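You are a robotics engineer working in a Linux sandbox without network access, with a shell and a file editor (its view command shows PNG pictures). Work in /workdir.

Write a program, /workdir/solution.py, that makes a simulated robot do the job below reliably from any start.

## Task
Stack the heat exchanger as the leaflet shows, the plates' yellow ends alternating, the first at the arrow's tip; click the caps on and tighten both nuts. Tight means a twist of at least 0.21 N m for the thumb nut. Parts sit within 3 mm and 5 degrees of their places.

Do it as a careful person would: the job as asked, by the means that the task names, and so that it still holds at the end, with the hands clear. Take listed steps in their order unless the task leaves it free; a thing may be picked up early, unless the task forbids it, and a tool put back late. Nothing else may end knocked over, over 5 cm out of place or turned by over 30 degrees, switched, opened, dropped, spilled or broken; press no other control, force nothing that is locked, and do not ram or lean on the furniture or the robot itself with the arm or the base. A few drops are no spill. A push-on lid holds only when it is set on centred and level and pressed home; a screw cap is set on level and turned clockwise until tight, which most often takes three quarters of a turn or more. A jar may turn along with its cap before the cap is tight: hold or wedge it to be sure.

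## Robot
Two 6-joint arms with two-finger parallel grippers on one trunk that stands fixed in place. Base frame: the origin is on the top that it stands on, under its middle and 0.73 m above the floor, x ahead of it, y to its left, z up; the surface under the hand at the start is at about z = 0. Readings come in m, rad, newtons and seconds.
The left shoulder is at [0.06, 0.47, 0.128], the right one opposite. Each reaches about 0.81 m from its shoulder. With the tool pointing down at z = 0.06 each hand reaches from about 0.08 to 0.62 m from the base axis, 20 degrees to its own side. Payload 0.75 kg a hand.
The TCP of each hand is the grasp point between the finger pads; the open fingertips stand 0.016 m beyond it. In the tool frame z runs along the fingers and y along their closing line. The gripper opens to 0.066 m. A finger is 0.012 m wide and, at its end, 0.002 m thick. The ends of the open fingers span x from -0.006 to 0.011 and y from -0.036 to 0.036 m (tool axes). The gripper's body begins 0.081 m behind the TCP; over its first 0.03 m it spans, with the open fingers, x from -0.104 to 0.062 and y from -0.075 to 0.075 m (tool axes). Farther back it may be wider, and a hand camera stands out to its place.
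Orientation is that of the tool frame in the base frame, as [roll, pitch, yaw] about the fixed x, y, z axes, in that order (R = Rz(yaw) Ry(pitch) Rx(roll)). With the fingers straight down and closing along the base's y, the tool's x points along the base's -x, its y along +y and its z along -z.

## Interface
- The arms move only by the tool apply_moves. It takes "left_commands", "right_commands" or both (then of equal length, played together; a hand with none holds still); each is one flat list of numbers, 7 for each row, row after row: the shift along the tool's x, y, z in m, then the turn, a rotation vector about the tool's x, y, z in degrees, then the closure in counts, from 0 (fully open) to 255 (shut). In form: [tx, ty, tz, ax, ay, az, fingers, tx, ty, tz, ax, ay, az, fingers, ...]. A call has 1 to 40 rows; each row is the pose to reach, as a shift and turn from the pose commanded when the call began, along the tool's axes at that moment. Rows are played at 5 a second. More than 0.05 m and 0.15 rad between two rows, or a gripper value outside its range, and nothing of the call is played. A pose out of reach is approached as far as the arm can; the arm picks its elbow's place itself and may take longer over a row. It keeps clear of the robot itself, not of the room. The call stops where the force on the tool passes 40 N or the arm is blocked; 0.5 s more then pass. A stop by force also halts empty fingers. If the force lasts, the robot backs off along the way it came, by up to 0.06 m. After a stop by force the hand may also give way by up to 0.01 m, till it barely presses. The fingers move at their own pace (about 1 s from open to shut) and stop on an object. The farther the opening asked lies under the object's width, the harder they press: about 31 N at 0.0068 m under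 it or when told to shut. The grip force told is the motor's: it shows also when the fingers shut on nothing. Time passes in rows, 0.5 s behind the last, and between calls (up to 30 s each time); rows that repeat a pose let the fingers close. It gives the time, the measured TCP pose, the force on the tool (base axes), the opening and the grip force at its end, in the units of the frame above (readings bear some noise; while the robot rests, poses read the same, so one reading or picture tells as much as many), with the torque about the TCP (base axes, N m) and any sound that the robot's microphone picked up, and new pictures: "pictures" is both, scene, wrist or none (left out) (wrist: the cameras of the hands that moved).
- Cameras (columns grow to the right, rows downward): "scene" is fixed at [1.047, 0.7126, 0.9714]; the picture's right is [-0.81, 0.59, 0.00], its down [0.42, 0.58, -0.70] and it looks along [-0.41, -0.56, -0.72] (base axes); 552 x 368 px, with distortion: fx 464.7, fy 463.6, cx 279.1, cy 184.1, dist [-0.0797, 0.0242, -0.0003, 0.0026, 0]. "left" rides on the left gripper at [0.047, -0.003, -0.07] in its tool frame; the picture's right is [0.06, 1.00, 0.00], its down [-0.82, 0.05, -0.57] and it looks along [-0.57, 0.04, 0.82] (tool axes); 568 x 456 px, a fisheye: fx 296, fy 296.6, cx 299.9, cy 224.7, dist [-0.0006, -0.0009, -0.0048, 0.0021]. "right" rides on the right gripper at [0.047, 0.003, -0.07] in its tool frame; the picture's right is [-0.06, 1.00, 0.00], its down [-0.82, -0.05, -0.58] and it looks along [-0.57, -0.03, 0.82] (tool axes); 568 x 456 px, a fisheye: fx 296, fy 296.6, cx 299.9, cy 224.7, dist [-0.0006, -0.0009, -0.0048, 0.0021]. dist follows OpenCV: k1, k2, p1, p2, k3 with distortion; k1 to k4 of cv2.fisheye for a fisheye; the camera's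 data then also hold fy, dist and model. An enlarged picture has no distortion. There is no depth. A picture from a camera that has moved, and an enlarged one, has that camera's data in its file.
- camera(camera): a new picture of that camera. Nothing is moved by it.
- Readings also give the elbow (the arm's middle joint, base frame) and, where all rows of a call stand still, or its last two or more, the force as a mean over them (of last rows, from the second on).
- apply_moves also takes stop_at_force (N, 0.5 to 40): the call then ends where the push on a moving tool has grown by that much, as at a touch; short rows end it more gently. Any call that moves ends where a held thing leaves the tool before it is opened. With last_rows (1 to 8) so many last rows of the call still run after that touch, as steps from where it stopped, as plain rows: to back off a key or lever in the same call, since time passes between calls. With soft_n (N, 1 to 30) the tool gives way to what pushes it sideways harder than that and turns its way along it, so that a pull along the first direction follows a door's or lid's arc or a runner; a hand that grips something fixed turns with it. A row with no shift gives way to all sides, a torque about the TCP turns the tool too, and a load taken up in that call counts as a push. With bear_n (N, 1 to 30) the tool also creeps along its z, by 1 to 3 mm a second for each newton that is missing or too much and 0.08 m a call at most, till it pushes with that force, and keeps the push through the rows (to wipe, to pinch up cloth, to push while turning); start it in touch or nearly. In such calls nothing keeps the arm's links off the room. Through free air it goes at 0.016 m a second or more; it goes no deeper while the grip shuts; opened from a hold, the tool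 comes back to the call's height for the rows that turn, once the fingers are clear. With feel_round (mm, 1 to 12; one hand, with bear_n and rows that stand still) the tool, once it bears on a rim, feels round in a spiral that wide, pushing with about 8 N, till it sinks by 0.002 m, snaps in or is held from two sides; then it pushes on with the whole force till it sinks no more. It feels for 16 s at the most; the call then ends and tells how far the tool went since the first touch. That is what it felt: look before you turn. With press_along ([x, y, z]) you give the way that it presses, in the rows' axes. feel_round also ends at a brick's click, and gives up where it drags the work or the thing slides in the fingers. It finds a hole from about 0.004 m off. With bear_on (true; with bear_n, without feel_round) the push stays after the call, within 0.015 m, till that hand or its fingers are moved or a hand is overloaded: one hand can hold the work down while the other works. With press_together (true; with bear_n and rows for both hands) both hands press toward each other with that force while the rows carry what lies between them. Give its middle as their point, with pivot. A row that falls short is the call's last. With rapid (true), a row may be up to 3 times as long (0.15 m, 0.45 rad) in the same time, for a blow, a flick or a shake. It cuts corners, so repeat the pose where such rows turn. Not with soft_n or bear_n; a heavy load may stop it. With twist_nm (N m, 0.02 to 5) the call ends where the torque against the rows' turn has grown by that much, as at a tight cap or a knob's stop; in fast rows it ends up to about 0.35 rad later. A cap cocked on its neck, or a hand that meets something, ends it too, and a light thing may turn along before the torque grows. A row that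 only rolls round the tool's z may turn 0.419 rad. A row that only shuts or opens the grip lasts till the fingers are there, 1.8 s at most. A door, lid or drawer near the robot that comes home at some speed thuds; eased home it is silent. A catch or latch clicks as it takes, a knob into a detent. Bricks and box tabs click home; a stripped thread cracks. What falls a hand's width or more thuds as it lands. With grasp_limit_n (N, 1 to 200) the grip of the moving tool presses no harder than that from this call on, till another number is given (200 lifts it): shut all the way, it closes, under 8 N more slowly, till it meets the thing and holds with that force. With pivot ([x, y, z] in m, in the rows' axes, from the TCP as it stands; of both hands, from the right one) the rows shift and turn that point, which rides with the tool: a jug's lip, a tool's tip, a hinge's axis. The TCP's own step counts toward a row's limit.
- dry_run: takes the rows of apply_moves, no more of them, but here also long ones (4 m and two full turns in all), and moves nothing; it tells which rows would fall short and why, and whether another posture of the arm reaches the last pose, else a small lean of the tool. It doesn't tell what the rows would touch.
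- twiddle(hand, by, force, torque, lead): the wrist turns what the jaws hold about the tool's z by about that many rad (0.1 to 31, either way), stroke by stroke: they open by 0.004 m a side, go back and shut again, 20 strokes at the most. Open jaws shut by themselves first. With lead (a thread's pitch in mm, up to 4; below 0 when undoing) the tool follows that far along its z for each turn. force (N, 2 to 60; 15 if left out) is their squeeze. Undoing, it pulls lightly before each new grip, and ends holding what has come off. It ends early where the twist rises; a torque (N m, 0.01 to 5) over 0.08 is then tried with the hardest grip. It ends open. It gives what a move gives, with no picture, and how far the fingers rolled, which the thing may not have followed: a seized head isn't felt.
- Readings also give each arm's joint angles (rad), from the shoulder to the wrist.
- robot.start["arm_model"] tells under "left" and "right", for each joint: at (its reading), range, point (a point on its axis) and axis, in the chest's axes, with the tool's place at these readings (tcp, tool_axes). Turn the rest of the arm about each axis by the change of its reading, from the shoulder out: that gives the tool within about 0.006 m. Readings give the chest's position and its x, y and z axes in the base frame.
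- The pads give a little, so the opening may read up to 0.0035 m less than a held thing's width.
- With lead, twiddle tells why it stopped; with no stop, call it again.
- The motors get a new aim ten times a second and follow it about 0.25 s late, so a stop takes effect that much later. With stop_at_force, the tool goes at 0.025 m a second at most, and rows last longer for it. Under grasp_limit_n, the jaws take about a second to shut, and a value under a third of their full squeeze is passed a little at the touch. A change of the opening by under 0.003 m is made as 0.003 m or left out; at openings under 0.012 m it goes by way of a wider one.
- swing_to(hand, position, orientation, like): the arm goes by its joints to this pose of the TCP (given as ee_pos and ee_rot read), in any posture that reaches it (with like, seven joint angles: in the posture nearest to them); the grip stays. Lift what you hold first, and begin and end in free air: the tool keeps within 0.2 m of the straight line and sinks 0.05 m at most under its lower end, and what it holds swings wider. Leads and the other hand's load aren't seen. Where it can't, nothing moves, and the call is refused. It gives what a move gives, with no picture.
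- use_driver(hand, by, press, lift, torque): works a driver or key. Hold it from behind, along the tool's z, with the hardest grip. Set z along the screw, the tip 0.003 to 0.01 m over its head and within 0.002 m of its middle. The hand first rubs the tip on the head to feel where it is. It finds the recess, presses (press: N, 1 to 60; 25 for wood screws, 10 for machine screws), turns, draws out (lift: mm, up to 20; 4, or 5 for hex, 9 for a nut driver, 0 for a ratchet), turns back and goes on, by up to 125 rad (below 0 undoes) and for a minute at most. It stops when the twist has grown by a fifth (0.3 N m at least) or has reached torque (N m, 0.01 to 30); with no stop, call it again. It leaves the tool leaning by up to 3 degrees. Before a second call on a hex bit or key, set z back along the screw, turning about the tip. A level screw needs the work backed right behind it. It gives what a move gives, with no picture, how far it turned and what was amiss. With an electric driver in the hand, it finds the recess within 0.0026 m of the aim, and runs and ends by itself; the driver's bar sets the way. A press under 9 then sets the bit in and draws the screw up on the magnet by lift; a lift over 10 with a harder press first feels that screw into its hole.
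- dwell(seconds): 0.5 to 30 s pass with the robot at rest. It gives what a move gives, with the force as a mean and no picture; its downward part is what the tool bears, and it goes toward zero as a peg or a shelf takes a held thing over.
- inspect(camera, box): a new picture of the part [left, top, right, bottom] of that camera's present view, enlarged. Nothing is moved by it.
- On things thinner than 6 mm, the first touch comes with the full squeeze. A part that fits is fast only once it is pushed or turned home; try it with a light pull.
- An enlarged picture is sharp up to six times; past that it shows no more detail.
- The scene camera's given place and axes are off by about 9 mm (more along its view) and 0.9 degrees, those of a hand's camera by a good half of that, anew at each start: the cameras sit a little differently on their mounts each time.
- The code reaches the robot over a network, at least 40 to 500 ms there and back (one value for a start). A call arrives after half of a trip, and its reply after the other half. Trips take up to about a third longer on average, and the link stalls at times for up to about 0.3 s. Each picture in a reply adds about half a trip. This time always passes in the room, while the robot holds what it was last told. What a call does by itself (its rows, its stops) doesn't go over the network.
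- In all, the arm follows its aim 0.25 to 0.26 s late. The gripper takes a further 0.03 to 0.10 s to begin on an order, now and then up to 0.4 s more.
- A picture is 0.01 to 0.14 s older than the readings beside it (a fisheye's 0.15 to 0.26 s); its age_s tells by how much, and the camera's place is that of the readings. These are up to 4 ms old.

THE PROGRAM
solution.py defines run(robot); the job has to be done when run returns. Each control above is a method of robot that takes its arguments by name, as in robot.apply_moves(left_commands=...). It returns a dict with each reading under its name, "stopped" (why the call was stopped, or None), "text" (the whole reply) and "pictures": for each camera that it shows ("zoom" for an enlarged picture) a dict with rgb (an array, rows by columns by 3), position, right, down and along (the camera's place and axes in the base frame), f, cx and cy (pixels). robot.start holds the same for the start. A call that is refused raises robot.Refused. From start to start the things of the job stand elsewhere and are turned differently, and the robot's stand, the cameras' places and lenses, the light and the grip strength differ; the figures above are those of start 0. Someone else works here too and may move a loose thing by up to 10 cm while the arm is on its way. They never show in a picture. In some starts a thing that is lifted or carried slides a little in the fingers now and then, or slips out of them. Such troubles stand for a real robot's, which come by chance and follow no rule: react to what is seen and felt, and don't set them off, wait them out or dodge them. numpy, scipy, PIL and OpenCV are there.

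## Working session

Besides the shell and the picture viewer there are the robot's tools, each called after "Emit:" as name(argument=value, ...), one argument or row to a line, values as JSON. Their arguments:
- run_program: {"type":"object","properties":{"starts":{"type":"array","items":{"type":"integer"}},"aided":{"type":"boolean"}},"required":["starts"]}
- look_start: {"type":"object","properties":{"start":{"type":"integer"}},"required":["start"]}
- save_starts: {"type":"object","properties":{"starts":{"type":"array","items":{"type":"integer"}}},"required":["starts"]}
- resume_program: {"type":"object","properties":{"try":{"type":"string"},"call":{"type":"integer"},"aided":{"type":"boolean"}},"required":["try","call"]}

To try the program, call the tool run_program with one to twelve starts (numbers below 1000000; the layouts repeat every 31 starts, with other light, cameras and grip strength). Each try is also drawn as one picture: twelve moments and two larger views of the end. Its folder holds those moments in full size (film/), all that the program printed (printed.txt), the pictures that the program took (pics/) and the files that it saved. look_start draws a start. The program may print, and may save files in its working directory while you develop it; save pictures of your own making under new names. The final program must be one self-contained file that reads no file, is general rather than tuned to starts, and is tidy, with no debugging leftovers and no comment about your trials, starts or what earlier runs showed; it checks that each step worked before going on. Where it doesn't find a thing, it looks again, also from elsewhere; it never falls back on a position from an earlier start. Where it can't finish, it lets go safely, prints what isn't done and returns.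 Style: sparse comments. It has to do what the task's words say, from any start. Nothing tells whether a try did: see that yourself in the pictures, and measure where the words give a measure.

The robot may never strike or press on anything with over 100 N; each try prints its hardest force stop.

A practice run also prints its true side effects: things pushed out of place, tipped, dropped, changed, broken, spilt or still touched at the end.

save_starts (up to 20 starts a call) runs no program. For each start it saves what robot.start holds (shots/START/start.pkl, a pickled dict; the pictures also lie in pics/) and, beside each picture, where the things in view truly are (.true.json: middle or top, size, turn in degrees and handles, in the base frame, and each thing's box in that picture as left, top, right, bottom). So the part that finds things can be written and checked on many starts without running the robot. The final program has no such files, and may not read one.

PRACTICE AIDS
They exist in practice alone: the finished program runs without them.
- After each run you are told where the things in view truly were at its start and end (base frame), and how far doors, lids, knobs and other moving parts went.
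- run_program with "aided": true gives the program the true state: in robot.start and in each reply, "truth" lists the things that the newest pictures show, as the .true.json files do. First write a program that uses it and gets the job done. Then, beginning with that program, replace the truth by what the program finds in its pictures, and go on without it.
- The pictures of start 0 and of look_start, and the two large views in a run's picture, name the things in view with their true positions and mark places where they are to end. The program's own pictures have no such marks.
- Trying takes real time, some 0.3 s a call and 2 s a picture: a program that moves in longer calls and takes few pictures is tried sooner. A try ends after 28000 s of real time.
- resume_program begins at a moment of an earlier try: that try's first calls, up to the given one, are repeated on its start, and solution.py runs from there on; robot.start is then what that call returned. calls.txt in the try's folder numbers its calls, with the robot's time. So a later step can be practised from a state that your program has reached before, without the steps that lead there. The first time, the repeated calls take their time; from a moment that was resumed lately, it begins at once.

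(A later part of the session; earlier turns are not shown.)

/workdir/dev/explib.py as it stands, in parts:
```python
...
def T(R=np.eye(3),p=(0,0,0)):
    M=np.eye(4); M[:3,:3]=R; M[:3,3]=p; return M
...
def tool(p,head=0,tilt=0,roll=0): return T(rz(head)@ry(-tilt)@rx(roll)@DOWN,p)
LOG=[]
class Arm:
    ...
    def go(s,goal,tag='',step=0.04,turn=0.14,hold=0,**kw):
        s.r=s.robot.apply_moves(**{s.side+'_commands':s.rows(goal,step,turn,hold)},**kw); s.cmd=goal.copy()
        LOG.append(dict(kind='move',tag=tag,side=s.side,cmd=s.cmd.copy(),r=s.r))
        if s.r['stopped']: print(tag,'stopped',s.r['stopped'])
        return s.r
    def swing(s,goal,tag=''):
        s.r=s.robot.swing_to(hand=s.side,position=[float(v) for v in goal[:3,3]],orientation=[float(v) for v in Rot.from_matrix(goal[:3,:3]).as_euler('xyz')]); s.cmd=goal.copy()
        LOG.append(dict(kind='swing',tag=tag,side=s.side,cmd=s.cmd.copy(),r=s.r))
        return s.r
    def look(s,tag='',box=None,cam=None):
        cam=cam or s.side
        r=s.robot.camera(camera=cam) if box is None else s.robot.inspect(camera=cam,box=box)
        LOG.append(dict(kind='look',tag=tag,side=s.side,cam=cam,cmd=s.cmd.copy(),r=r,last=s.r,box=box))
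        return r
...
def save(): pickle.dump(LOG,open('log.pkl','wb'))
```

View /tmp/m1.png

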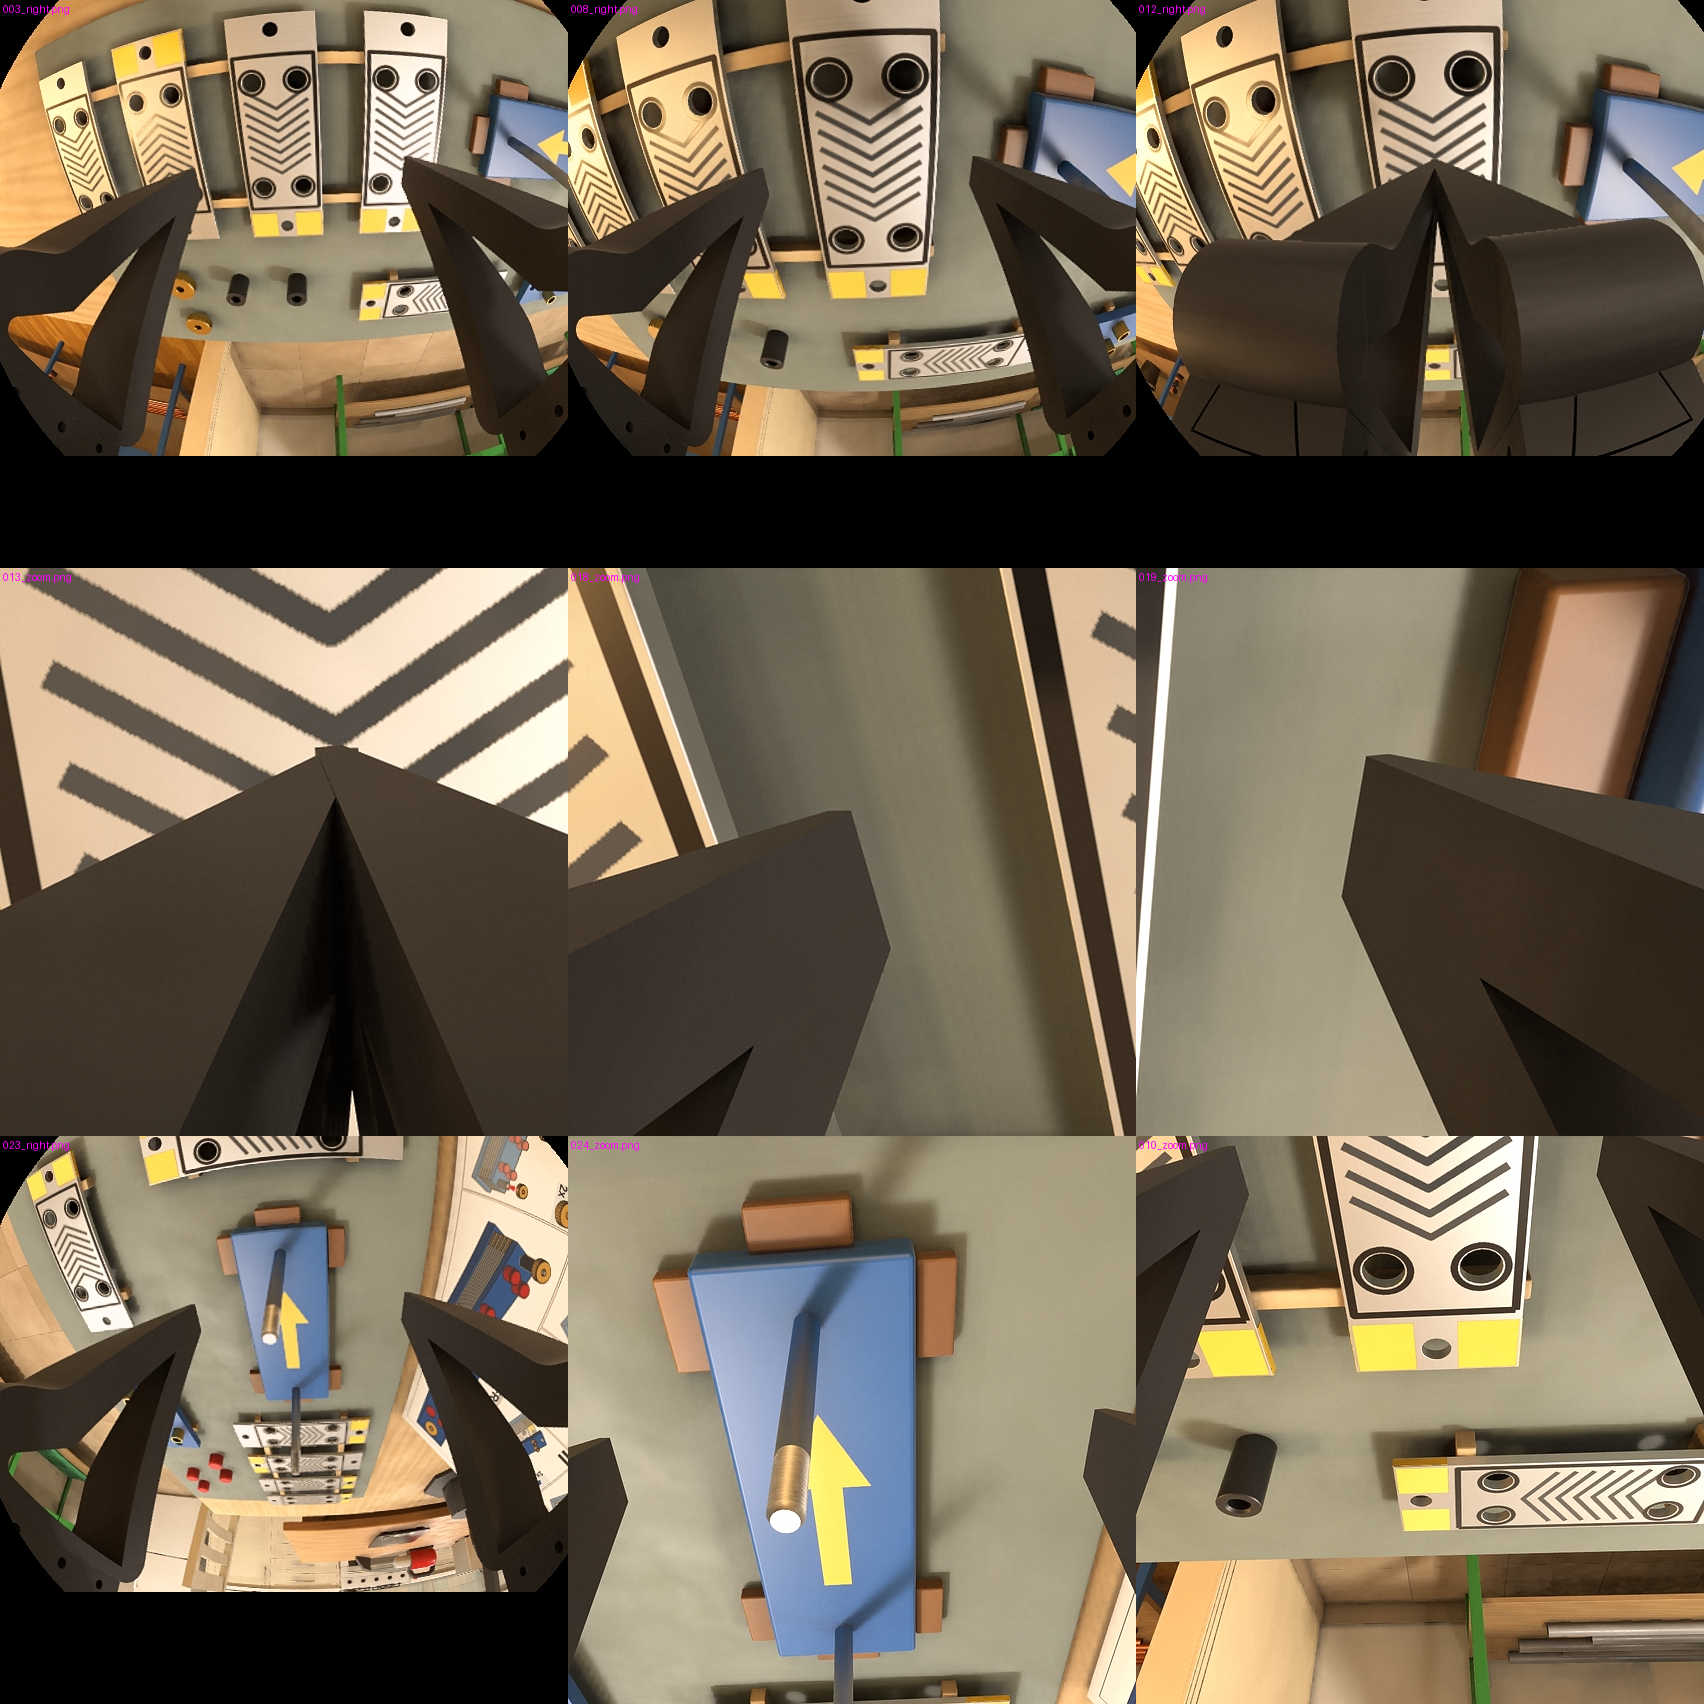

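View /tmp/m.png

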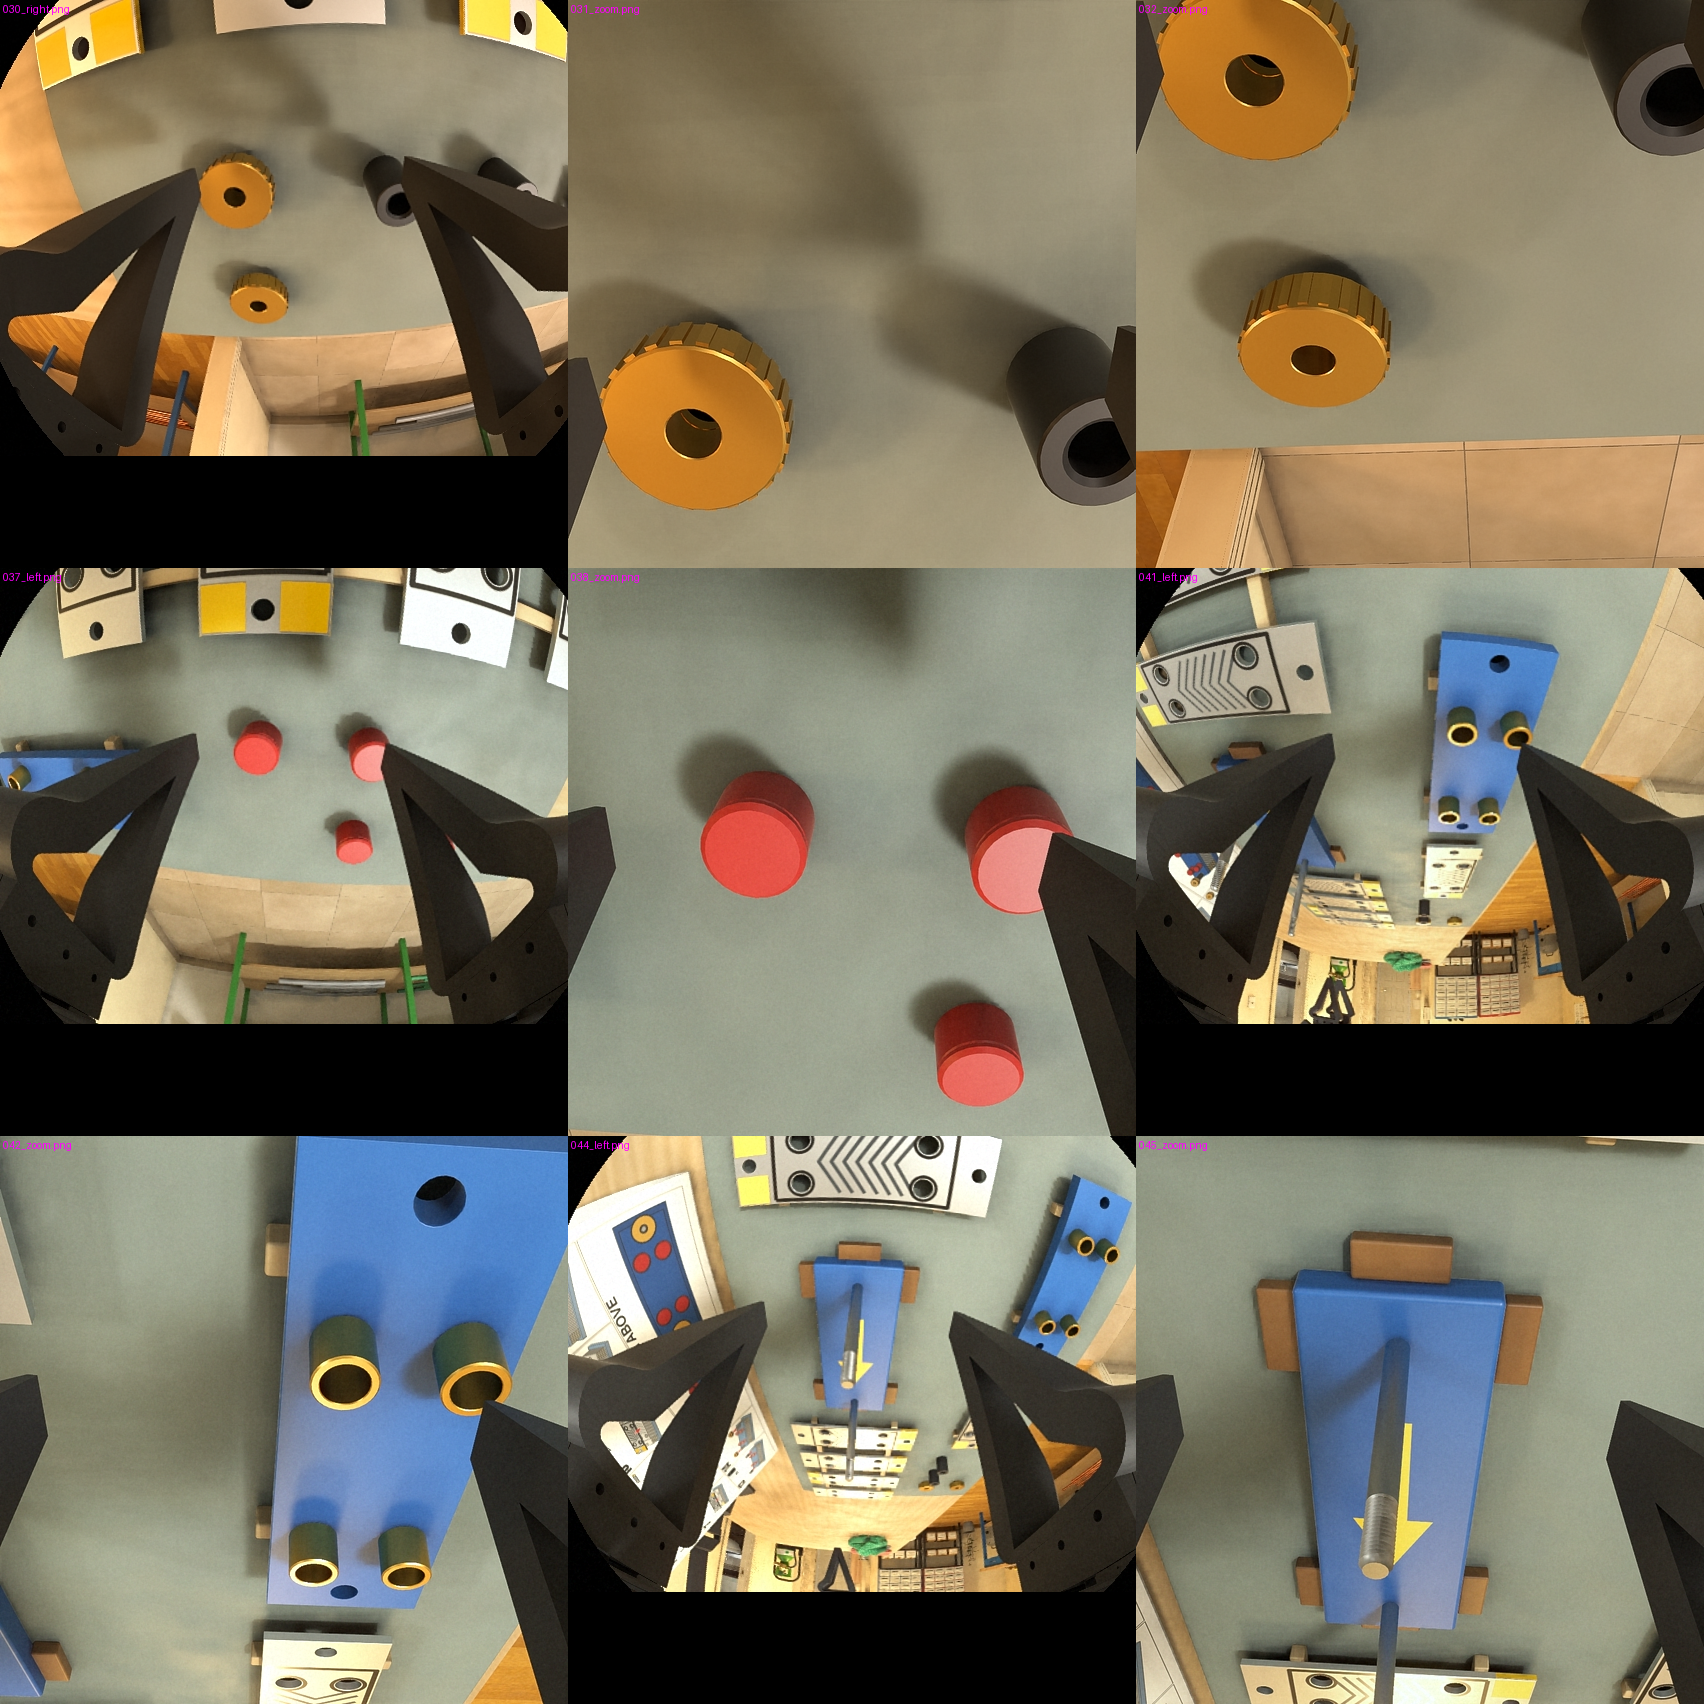

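```bash
cd /workdir; cat > dev/kin.py <<'EOF'
import numpy as np
from scipy.spatial.transform import Rotation as Rot
from explib import T,tool
def Rx(a): c,s=np.cos(a),np.sin(a); return np.array([[1,0,0],[0,c,-s],[0,s,c]])
def Ry(a): c,s=np.cos(a),np.sin(a); return np.array([[c,0,s],[0,1,0],[-s,0,c]])
def Rz(a): c,s=np.cos(a),np.sin(a); return np.array([[c,-s,0],[s,c,0],[0,0,1]])
SH={'left':np.array([.06,.47,.128]),'right':np.array([.06,-.47,.128])}
def q6(side,j):
    q=np.array(j,float)[[0,1,3,4,5,6]]
    return q*[-1,1,1,-1,1,-1] if side=='left' else q
def fk(side,q):
    R=Rz(q[0])@Ry(q[1]); p=SH[side]+R@[.06,0,.3]
    R=R@Ry(q[2]); p=p+R@[0,0,.3]
    R=R@Rz(q[3])@Ry(q[4])@Rz(q[5])
    return T(R,p+R@[0,0,.2])
def ik(side,M):
    w=M[:3,3]-.2*M[:3,2]-SH[side]
    a=np.arctan2(w[1],w[0]); r=np.hypot(w[0],w[1]); d=np.linalg.norm(w); l1=np.hypot(.06,.3); off=np.arctan2(.06,.3)
    e=np.arccos(np.clip((d*d-l1*l1-.09)/(2*l1*.3),-1,1))
    s=np.arctan2(r,w[2])-np.arctan2(.3*np.sin(e),l1+.3*np.cos(e))
    q=[a,s-off,e+off]
    W=(Rz(a)@Ry(q[1]+q[2])).T@M[:3,:3]
    return np.array(q+[np.arctan2(W[1,2],W[0,2]),np.arccos(W[2,2]),np.arctan2(W[2,1],-W[2,0])])
def pose(r,side): return T(Rot.from_euler('xyz',r[side+'_ee_rot']).as_matrix(),r[side+'_ee_pos'])
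EOF
cd dev; python3 -c "
import pickle,numpy as np
from kin import *
np.set_printoptions(precision=1,suppress=True,linewidth=200)
L=pickle.load(open('../runs/006_start0/log.pkl','rb'))
prev={}
for e in L:
    if e['kind']=='look': continue
    s=e['side'];r=e['r'];q=q6(s,r[s+'_joint angles']);P=pose(r,s);F=fk(s,q)
    qc=ik(s,e['cmd']);qm=ik(s,P)
    print(e['tag'],s[0],'fkerr',(F[:3,3]-P[:3,3])*1000,'ik-q',(qm-q)*1000,'q-cmd',(qm-qc)*1000,'dir',(qc-prev.get(s,qc))*1000, r[s+'_contact_force'])
    prev[s]=qc
"
```

```text
a r fkerr [-0.   0.2 -0.4] ik-q [-0.3 -0.5 -0.5 -0.   0.9  1.5] q-cmd [ 3.5 44.4 -8.  -0.  11.   2.4] dir [0. 0. 0. 0. 0. 0.] [4.2, 2.9, 0.9]
hold r fkerr [ 0.5  0.6 -0.6] ik-q [-0.4 -3.3  2.9  0.2 -0.4  0.6] q-cmd [ 2.4 40.6 -1.7  0.2  5.7  1.5] dir [0. 0. 0. 0. 0. 0.] [3.5, 3.5, -0.4]
b r fkerr [ 0.6 -0.  -0.4] ik-q [ 1.2 -3.   3.6 -0.9 -2.4  0.7] q-cmd [-3.7  5.6 12.  -0.9  4.1 -7.2] dir [  99.8  248.4 -101.9    0.  -146.5   99.8] [-2.8, -3.3, -0.5]
shut r fkerr [-0.1  0.2 -0.8] ik-q [-0.5 -1.6  0.1  0.1  0.4  2.2] q-cmd [-3.4 11.9  1.4  2.1  6.9 -5.7] dir [0. 0. 0. 0. 0. 0.] [-1.5, -2.8, 0.6]
half r fkerr [ 0.2  0.1 -0.5] ik-q [ 0.8 -2.1  1.9 -1.6 -1.2  1.6] q-cmd [-2.1 11.5  3.2 -1.6  3.4 -5.3] dir [0. 0. 0. 0. 0. 0.] [-0.1, 0.2, 0.1]
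open r fkerr [ 0.3 -0.2 -0.3] ik-q [ 0.3 -1.3  1.4  1.4 -1.3  0.2] q-cmd [-2.6 12.2  2.7  1.4  3.2 -6.7] dir [0. 0. 0. 0. 0. 0.] [-1.4, -1.3, -0.8]
c r fkerr [ 0.6  0.  -0.4] ik-q [ 0.9 -1.8  1.8 -0.1  0.2  0.5] q-cmd [-2.  46.4  9.8 -0.1 -0.6 -6.4] dir [   0.   -50.7 -203.7    0.   254.4    0. ] [0.2, 0.1, -1.8]
d r fkerr [ 0.6 -0.1 -0.8] ik-q [ 0.1 -2.2  1.1  2.3  0.5  0. ] q-cmd [-1.1  8.9  9.  -4.5 -3.7  6.6] dir [   50.3    46.2   -65.9   119.7  -107.7 -1529.5] [1.1, 0.3, 1.7]
e r fkerr [-0.1  0.4 -1.2] ik-q [-0.9 -3.5  2.2  0.2 -1.3  1. ] q-cmd [-0.3  4.  14.7  5.2 -2.9 -2.4] dir [-222.8  160.6  -86.7 -119.7   53.4 1357. ] [-4.2, -2.9, -1.2]
f r fkerr [-0.   0.5 -0.4] ik-q [-0.8 -1.8  1.9 -0.5 -1.   1.5] q-cmd [ 0.2 41.1 11.1  4.5 -1.8  4.5] dir [-264.5  -47.4  151.3    0.  -103.9 -264.5] [6.3, 1.5, -0.6]
g r fkerr [ 0.1  0.1 -0.2] ik-q [ 0.3 -0.5  0.2 -0.8  0.4  1.4] q-cmd [-0.3 36.6 -4.7  2.2  0.5  0.7] dir [ 129.7 -546.3  499.1    0.    47.2  129.7] [3.9, 1.6, 0.2]
h l fkerr [ 0.3 -0.  -0.5] ik-q [-0.2 -1.8  1.  -0.1 -0.3 -0.9] q-cmd [ 3.3  6.1  9.7  1.9  7.4 -0.7] dir [0. 0. 0. 0. 0. 0.] [-3.5, 1.7, -2.3]
i l fkerr [ 0.5  0.  -0.3] ik-q [-0.7 -1.7  2.   0.6  0.3 -1.6] q-cmd [-1.9  4.8 13.9  2.6 -0.7  6.2] dir [ 189.8  383.5 -270.2    0.  -113.2 -595.6] [-5.1, 1.3, 0.3]
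j l fkerr [ 0.3  0.  -0.4] ik-q [ 0.2 -0.7  0.1 -1.1  1.2  0.3] q-cmd [ 3.1 11.4  2.3  5.9  6.7 -4.9] dir [ -77.1  111.4 -242.2 -240.9   23.6 1525. ] [-6.1, 3.1, -1.0]
k l fkerr [ 0.4  0.2 -0.1] ik-q [-0.2 -1.   1.3 -1.3 -0.6 -0.1] q-cmd [ 1.6 44.3 -6.8  0.6  2.  -0.9] dir [-216.9 -377.3  417.3   99.1  -37.2 -224.4] [3.8, -3.4, 0.1]
```

```bash
cd /workdir; cat > dev/vis0.py <<'EOF'
import numpy as np, cv2, pickle
from scipy.spatial.transform import Rotation as Rot
from explib import T
class Pic:
    def __init__(s,d):
        s.rgb=np.ascontiguousarray(d['rgb']); s.f=d['f']; s.fy=d.get('fy',d['f']); s.cx=d['cx']; s.cy=d['cy']; s.model=d.get('model'); s.dist=d.get('dist')
        R=np.array([d['right'],d['down'],d['along']]).T; u,_,v=np.linalg.svd(R)
        s.T=T(u@v,d['position']); s.gray=cv2.cvtColor(s.rgb,cv2.COLOR_RGB2GRAY).astype(np.float32)
    def proj(s,P):
        P=np.asarray(P,float); x,y,z=P[...,0],P[...,1],P[...,2]
        if s.model=='fisheye':
            r=np.hypot(x,y)+1e-12; t=np.arctan2(r,z); k=s.dist; t2=t*t
            g=t*(1+t2*(k[0]+t2*(k[1]+t2*(k[2]+t2*k[3]))))/r; a,b=x*g,y*g
        else:
            z=np.maximum(z,1e-4); a,b=x/z,y/z
            if s.model=='radial':
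                k=s.dist; r2=a*a+b*b; g=1+r2*(k[0]+r2*(k[1]+r2*k[4]))
                a,b=a*g+2*k[2]*a*b+k[3]*(r2+2*a*a),b*g+k[2]*(r2+2*b*b)+2*k[3]*a*b
        return np.stack([s.f*a+s.cx,s.fy*b+s.cy],-1)
    def ray(s,uv):
        uv=np.asarray(uv,float); a=(uv[...,0]-s.cx)/s.f; b=(uv[...,1]-s.cy)/s.fy
        if s.model=='fisheye':
            r=np.hypot(a,b)+1e-12; t=r.copy(); k=s.dist
            for _ in range(6): t2=t*t; t=r/(1+t2*(k[0]+t2*(k[1]+t2*(k[2]+t2*k[3]))))
            return np.stack([a/r*np.sin(t),b/r*np.sin(t),np.cos(t)],-1)
        v=np.stack([a,b,np.ones_like(a)],-1); return v/np.linalg.norm(v,axis=-1,keepdims=True)
def tf(M,P): return np.asarray(P)@M[:3,:3].T+M[:3,3]
def inv(M): return np.linalg.inv(M)
def rect(pic,C,xs,ys,z):
    X,Y=np.meshgrid(xs,ys); uv=pic.proj(tf(C,np.stack([X,Y,np.full_like(X,z)],-1))).astype(np.float32)
    return cv2.remap(pic.rgb,uv[...,0],uv[...,1],cv2.INTER_CUBIC)
def looks(run):
    L=pickle.load(open(f'/workdir/runs/{run}/log.pkl','rb')); out=[]
    for e in L:
        if e['kind']=='look':
            p=Pic(list(e['r']['pictures'].values())[0]); p.e=e; p.tag=e['tag']; out.append(p)
    return out
def show(im,f='/tmp/m.png'): cv2.imwrite(f,cv2.cvtColor(np.ascontiguousarray(im),cv2.COLOR_RGB2BGR))
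EOF
cd dev; python3 -c "
from vis0 import *
P=looks('006_start0')
print([(i,p.tag,p.model,round(p.f)) for i,p in enumerate(P)])
a=np.hstack([cv2.resize(P[i].rgb,None,fx=1.5,fy=1.5,interpolation=cv2.INTER_CUBIC) for i in (1,2)])
show(a)
"
```

```text
[(0, 'a', 'fisheye', 296), (1, 'a', None, 681), (2, 'a', None, 706), (3, 'b', 'fisheye', 296), (4, 'b', None, 505), (5, 'b', None, 494), (6, 'shut', 'fisheye', 296), (7, 'shut', None, 1605), (8, 'half', 'fisheye', 296), (9, 'open', None, 1396), (10, 'open', None, 1352), (11, 'd', 'fisheye', 296), (12, 'd', None, 646), (13, 'e', 'fisheye', 296), (14, 'e', None, 689), (15, 'f', 'fisheye', 296), (16, 'f', None, 706), (17, 'f', None, 738), (18, 'i', 'fisheye', 296), (19, 'i', None, 666), (20, 'j', 'fisheye', 296), (21, 'j', None, 666), (22, 'k', 'fisheye', 296), (23, 'k', None, 666)]
```

View /tmp/m.png

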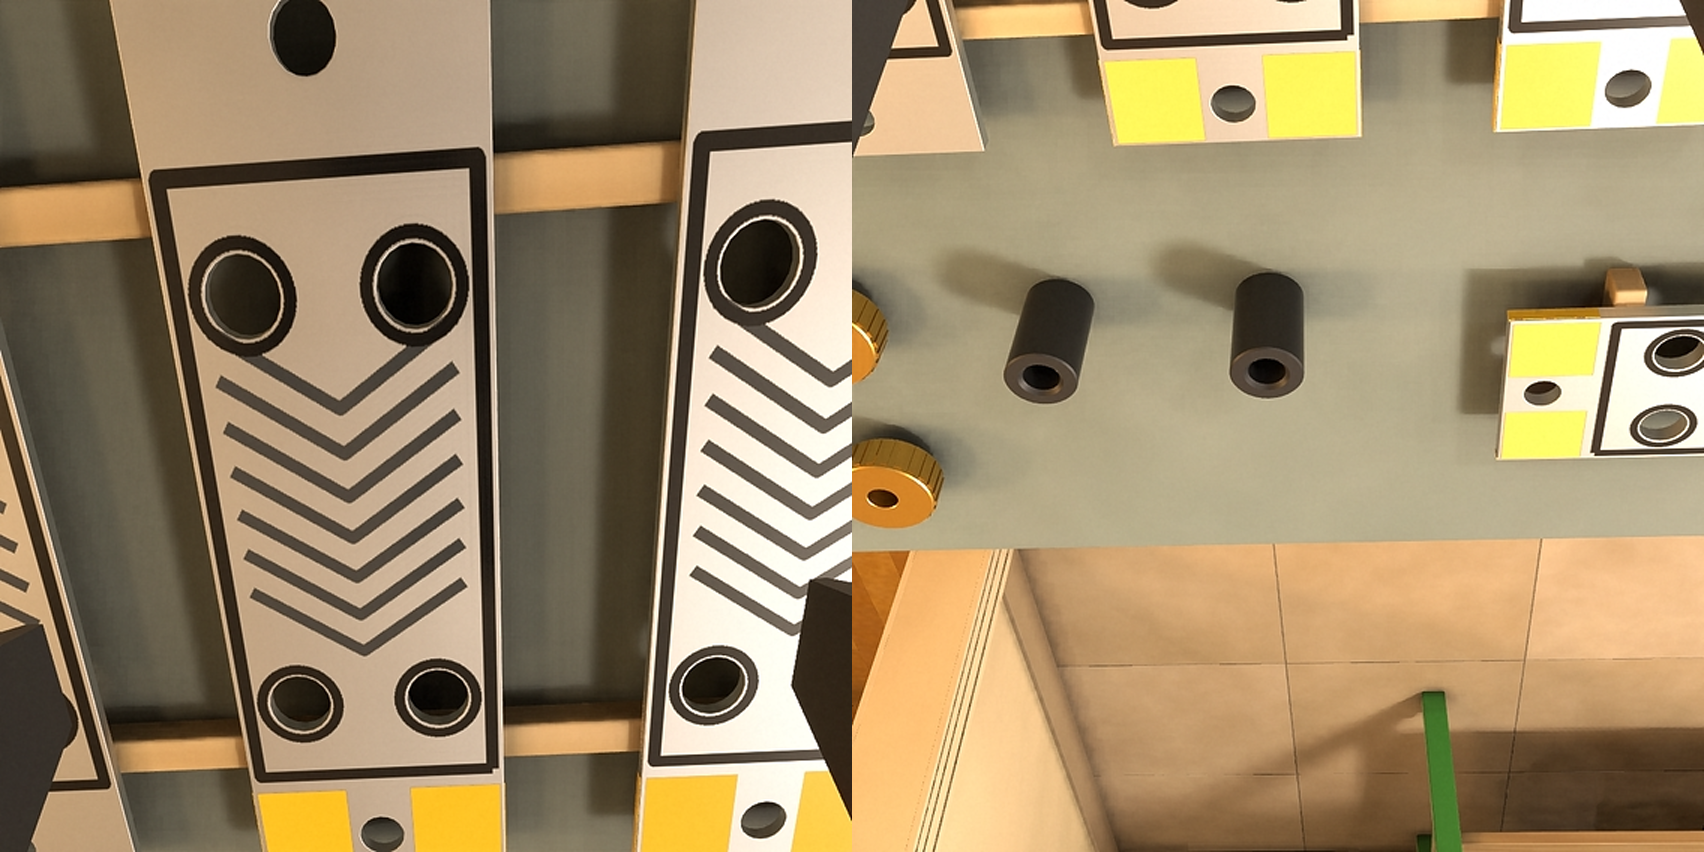

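```bash
cd /workdir/dev; cat >> vis0.py <<'EOF'
from scipy.optimize import least_squares
def step(x): return T(Rot.from_rotvec(x[3:6]).as_matrix(),x[:3])
def pnp(pic,W,uv,C0):
    s=least_squares(lambda x:(pic.proj(tf(step(x)@C0,W))-uv).ravel(),np.zeros(6),x_scale=.01); return step(s.x)@C0,np.abs(s.fun).max()
def seg(a,b,n):
    a=np.array(a,float);b=np.array(b,float);t=(np.arange(n)+.5)/n
    return a+t[:,None]*(b-a),np.tile((b-a)/np.linalg.norm(b-a),(n,1))
def edgefit(pics,P,D,C,ws=(4,3,2,1.5,1.5)):
    for w in ws:
        obs=[]
        for pic in pics:
            u=pic.proj(tf(C,P)); t=pic.proj(tf(C,P+1e-4*D))-u; t/=np.linalg.norm(t,axis=1,keepdims=True); n=np.stack([-t[:,1],t[:,0]],1)
            k=pic.f/296; s=np.arange(-w*k-1,w*k+1.01,.25); g=(u[:,None]+s[None,:,None]*n[:,None]).astype(np.float32)
            pr=cv2.remap(cv2.GaussianBlur(pic.rgb.astype(np.float32),(0,0),.7),g[...,0],g[...,1],cv2.INTER_CUBIC)
            d=np.linalg.norm(pr[:,4:]-pr[:,:-4],axis=2); j=d.argmax(1); ok=(d.max(1)>15)&(u[:,0]>8)&(u[:,1]>8)&(u[:,0]<pic.rgb.shape[1]-8)&(u[:,1]<pic.rgb.shape[0]-8)
            obs.append((pic,ok,u+s[j+2][:,None]*n,n))
        f=lambda x:np.concatenate([((pic.proj(tf(step(x)@C,P))-q)*n).sum(1)[ok] for pic,ok,q,n in obs])
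        r=least_squares(f,np.zeros(6),x_scale=.01,loss='cauchy',f_scale=.4); C=step(r.x)@C
    return C,np.median(np.abs(r.fun))
def outline(cx,cy,yaw=0,a=.08,b=.027,z=.025):
    if yaw: a,b=b,a
    c=[(cx-a,cy-b,z),(cx+a,cy-b,z),(cx+a,cy+b,z),(cx-a,cy+b,z)]
    S=[seg(c[i],c[(i+1)%4],30) for i in range(4)]
    return np.vstack([s[0] for s in S]),np.vstack([s[1] for s in S])
EOF
python3 -c "
from vis0 import *
np.set_printoptions(precision=4,suppress=True,linewidth=200)
P=looks('006_start0');p=P[0]
W=np.array([[.335,-.24,.025],[.335,-.186,.025],[.495,-.24,.025],[.495,-.186,.025],[.335,-.157,.025],[.335,-.103,.025],[.495,-.157,.025]])
uv=np.array([[222,17],[315,10],[254,237],[323,233],[365,11],[447,19],[361,233.]])
C,e=pnp(p,W,uv,inv(p.T));print(e)
S=[outline(.415,y) for y in (-.13,-.213,-.296,-.379)]+[outline(.58,-.07,1)]
C,e=edgefit(P[:3],np.vstack([s[0] for s in S]),np.vstack([s[1] for s in S]),C,(3,2,1,1,1));print(e)
E=inv(C);print(E[:3,3]-p.T[:3,3],np.degrees(Rot.from_matrix(E[:3,:3]@p.T[:3,:3].T).as_rotvec()))
pickle.dump(C,open('/tmp/C0.pkl','wb'))
xs=np.arange(-.085,.085,.0001)+.415; ys=np.arange(-.032,.032,.0001)-.213
a=np.vstack([rect(P[k],C,xs,ys,.025) for k in (1,0)])
for x in range(50,1700,100): a[:8,x]=255; a[632:648,x]=255
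for y in range(20,640,100): a[y,:8]=255
show(a)
"
```

```text
1.499334409120877
0.2545944606709023
[ 0.004   0.0018 -0.0042] [ 0.6585 -1.2046  0.0107]
```

View /tmp/m.png

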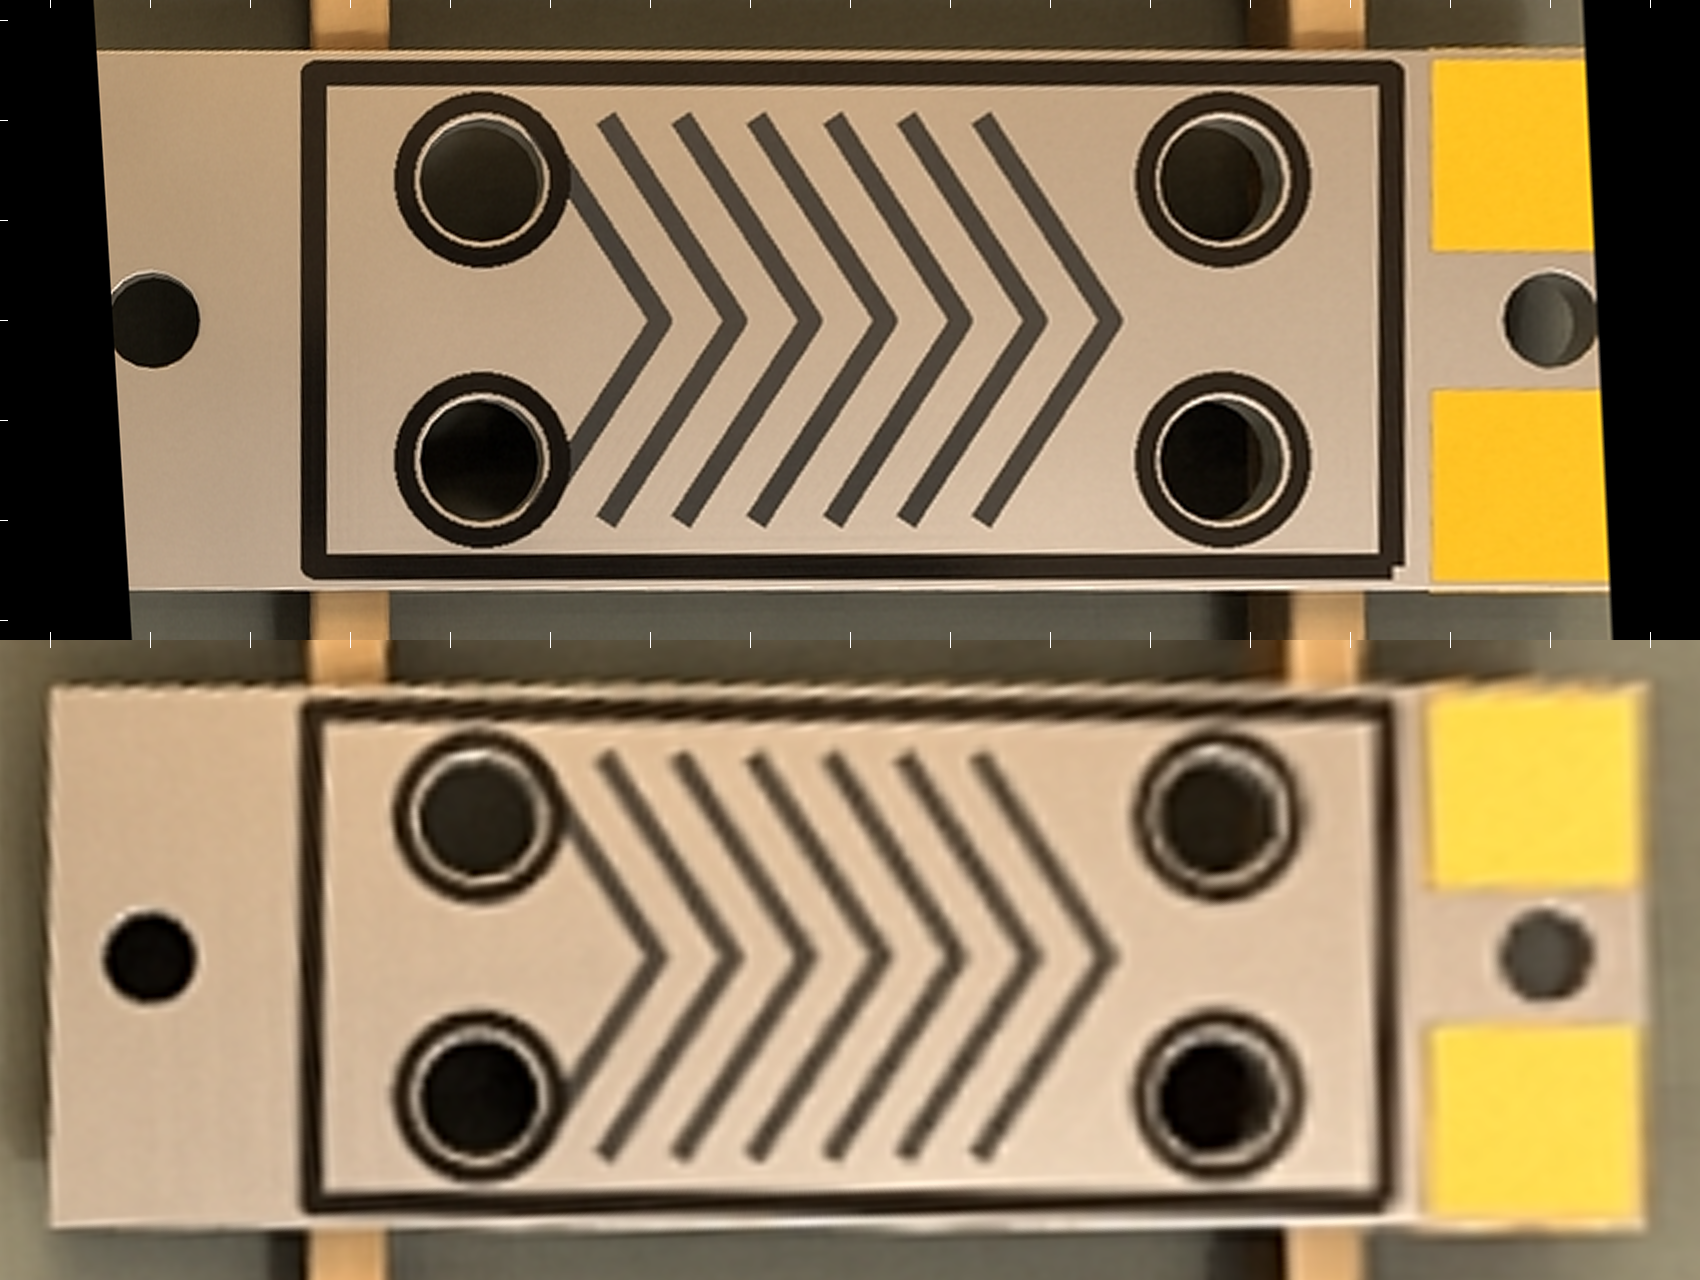

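```bash
cd /workdir; sed -i 's/R@\[0,0,.2\]/R@[0,0,.1997]/; s/-.2\*M/-.1997*M/' dev/kin.py; cat > dev/mk.sh <<'EOF'
#!/bin/bash
cd /workdir/dev; cat explib.py <(grep -v '^from explib' kin.py) "$@" > ../solution.py
EOF
chmod +x dev/mk.sh; cat > dev/e2.py <<'EOF'
def run(robot):
    R=Arm(robot,'right')
    R.swing(tool((0.42,-0.17,0.15),20,10),'a')
    q=ik('right',R.cmd)
    amp=np.array([1,4,2,1.5,1.5,1.5])*1e-3
    seq=[1]*14+[-1]*20+[1]*16
    for k,d in enumerate(seq):
        q=q+d*amp*np.array([1,1,-1,1,1,1])
        R.go(fk('right',q),'st%d'%k,hold=1)
        if k%2==1: R.look('st%d'%k)
    for k in range(3):
        R.r=robot.dwell(seconds=3); LOG.append(dict(kind='move',tag='dwell',side='right',cmd=R.cmd.copy(),r=R.r))
    rng=np.random.default_rng(0)
    for k in range(16):
        R.go(tool(np.array([0.42,-0.17,0.15])+rng.uniform(-.02,.02,3),20+rng.uniform(-3,3),10+rng.uniform(-3,3)),'near%d'%k,hold=1); R.look('near%d'%k)
    for k in range(24):
        h=[0,45,90,135,90,0,-45,-90][k%8]
        p=np.array([0.44,-0.24,0.16])+rng.uniform(-1,1,3)*[.03,.07,.02]
        R.go(tool(p,h,rng.uniform(-15,15),rng.uniform(-10,10)),'far%d'%k,hold=1); R.look('far%d'%k)
    save()
EOF
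dev/mk.sh e2.py
```

```text
(no output)
```

Emit:
run_program(
  starts=[0,5],
)

```text
start 0: the program ran to its end; ended at 159 s after 159 calls; force stops 0; side effects: none; picture: runs/007_start0/film.png
truly, at the start (base frame, m): chevron plate middle [0.415, -0.13, 0.023], turned 180.0 degrees; chevron plate middle [0.415, -0.213, 0.023], turned 180.0 degrees; chevron plate middle [0.415, -0.296, 0.023], turned 0.0 degrees; chevron plate middle [0.415, -0.379, 0.023], turned 180.0 degrees; chevron plate middle [0.415, 0.19, 0.023], turned 0.0 degrees; chevron plate middle [0.415, 0.273, 0.023], turned 180.0 degrees; chevron plate middle [0.415, 0.356, 0.023], turned 0.0 degrees; chevron plate middle [0.415, 0.439, 0.023], turned 0.0 degrees; chevron plate middle [0.58, -0.07, 0.023], turned 90.0 degrees; cover plate middle [0.58, 0.13, 0.033], turned 90.0 degrees; spacer sleeve middle [0.555, -0.21, 0.025], turned 90.0 degrees; spacer sleeve middle [0.555, -0.265, 0.025], turned 90.0 degrees; thumb nut middle [0.555, -0.325, 0.019], turned 90.0 degrees; thumb nut middle [0.617, -0.325, 0.019], turned 90.0 degrees; port cap middle [0.55, 0.27, 0.021], turned 90.0 degrees; port cap middle [0.55, 0.325, 0.021], turned 90.0 degrees
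truly, at the end (base frame, m): chevron plate middle [0.415, -0.13, 0.023], turned 180.0 degrees; chevron plate middle [0.415, -0.213, 0.023], turned 180.0 degrees; chevron plate middle [0.415, -0.296, 0.023], turned 0.0 degrees; chevron plate middle [0.415, -0.379, 0.023], turned 180.0 degrees; chevron plate middle [0.415, 0.19, 0.023], turned 0.0 degrees; chevron plate middle [0.415, 0.273, 0.023], turned 180.0 degrees; chevron plate middle [0.415, 0.356, 0.023], turned 0.0 degrees; chevron plate middle [0.415, 0.439, 0.023], turned 0.0 degrees; chevron plate middle [0.58, -0.07, 0.023], turned 90.0 degrees; cover plate middle [0.58, 0.13, 0.033], turned 90.0 degrees; spacer sleeve middle [0.555, -0.21, 0.025], turned 90.0 degrees; spacer sleeve middle [0.555, -0.265, 0.025], turned 90.0 degrees; thumb nut middle [0.555, -0.325, 0.019], turned 90.0 degrees; thumb nut middle [0.617, -0.325, 0.019], turned 90.0 degrees; port cap middle [0.55, 0.27, 0.021], turned 90.0 degrees; port cap middle [0.55, 0.325, 0.021], turned 90.0 degrees

start 5: the program ran to its end; ended at 138 s after 159 calls; force stops 0; side effects: none; picture: runs/007_start5/film.png
truly, at the start (base frame, m): chevron plate middle [0.415, -0.13, 0.023], turned 180.0 degrees; chevron plate middle [0.415, -0.213, 0.023], turned 180.0 degrees; chevron plate middle [0.415, -0.296, 0.023], turned 0.0 degrees; chevron plate middle [0.415, -0.379, 0.023], turned 180.0 degrees; chevron plate middle [0.415, 0.19, 0.023], turned 0.0 degrees; chevron plate middle [0.415, 0.273, 0.023], turned 180.0 degrees; chevron plate middle [0.415, 0.356, 0.023], turned 0.0 degrees; chevron plate middle [0.415, 0.439, 0.023], turned 0.0 degrees; chevron plate middle [0.58, -0.07, 0.023], turned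 90.0 degrees; cover plate middle [0.58, 0.13, 0.033], turned 90.0 degrees; spacer sleeve middle [0.555, -0.21, 0.025], turned 90.0 degrees; spacer sleeve middle [0.555, -0.265, 0.025], turned 90.0 degrees; thumb nut middle [0.555, -0.325, 0.019], turned 90.0 degrees; thumb nut middle [0.617, -0.325, 0.019], turned 90.0 degrees; port cap middle [0.55, 0.27, 0.021], turned 90.0 degrees; port cap middle [0.55, 0.325, 0.021], turned 90.0 degrees
truly, at the end (base frame, m): chevron plate middle [0.415, -0.13, 0.023], turned 180.0 degrees; chevron plate middle [0.415, -0.213, 0.023], turned 180.0 degrees; chevron plate middle [0.415, -0.296, 0.023], turned 0.0 degrees; chevron plate middle [0.415, -0.379, 0.023], turned 180.0 degrees; chevron plate middle [0.415, 0.19, 0.023], turned 0.0 degrees; chevron plate middle [0.415, 0.273, 0.023], turned 180.0 degrees; chevron plate middle [0.415, 0.356, 0.023], turned 0.0 degrees; chevron plate middle [0.415, 0.439, 0.023], turned 0.0 degrees; chevron plate middle [0.58, -0.07, 0.023], turned 90.0 degrees; cover plate middle [0.58, 0.13, 0.033], turned 90.0 degrees; spacer sleeve middle [0.555, -0.21, 0.025], turned 90.0 degrees; spacer sleeve middle [0.555, -0.265, 0.025], turned 90.0 degrees; thumb nut middle [0.555, -0.325, 0.019], turned 90.0 degrees; thumb nut middle [0.617, -0.325, 0.019], turned 90.0 degrees; port cap middle [0.55, 0.27, 0.021], turned 90.0 degrees; port cap middle [0.55, 0.325, 0.021], turned 90.0 degrees
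```

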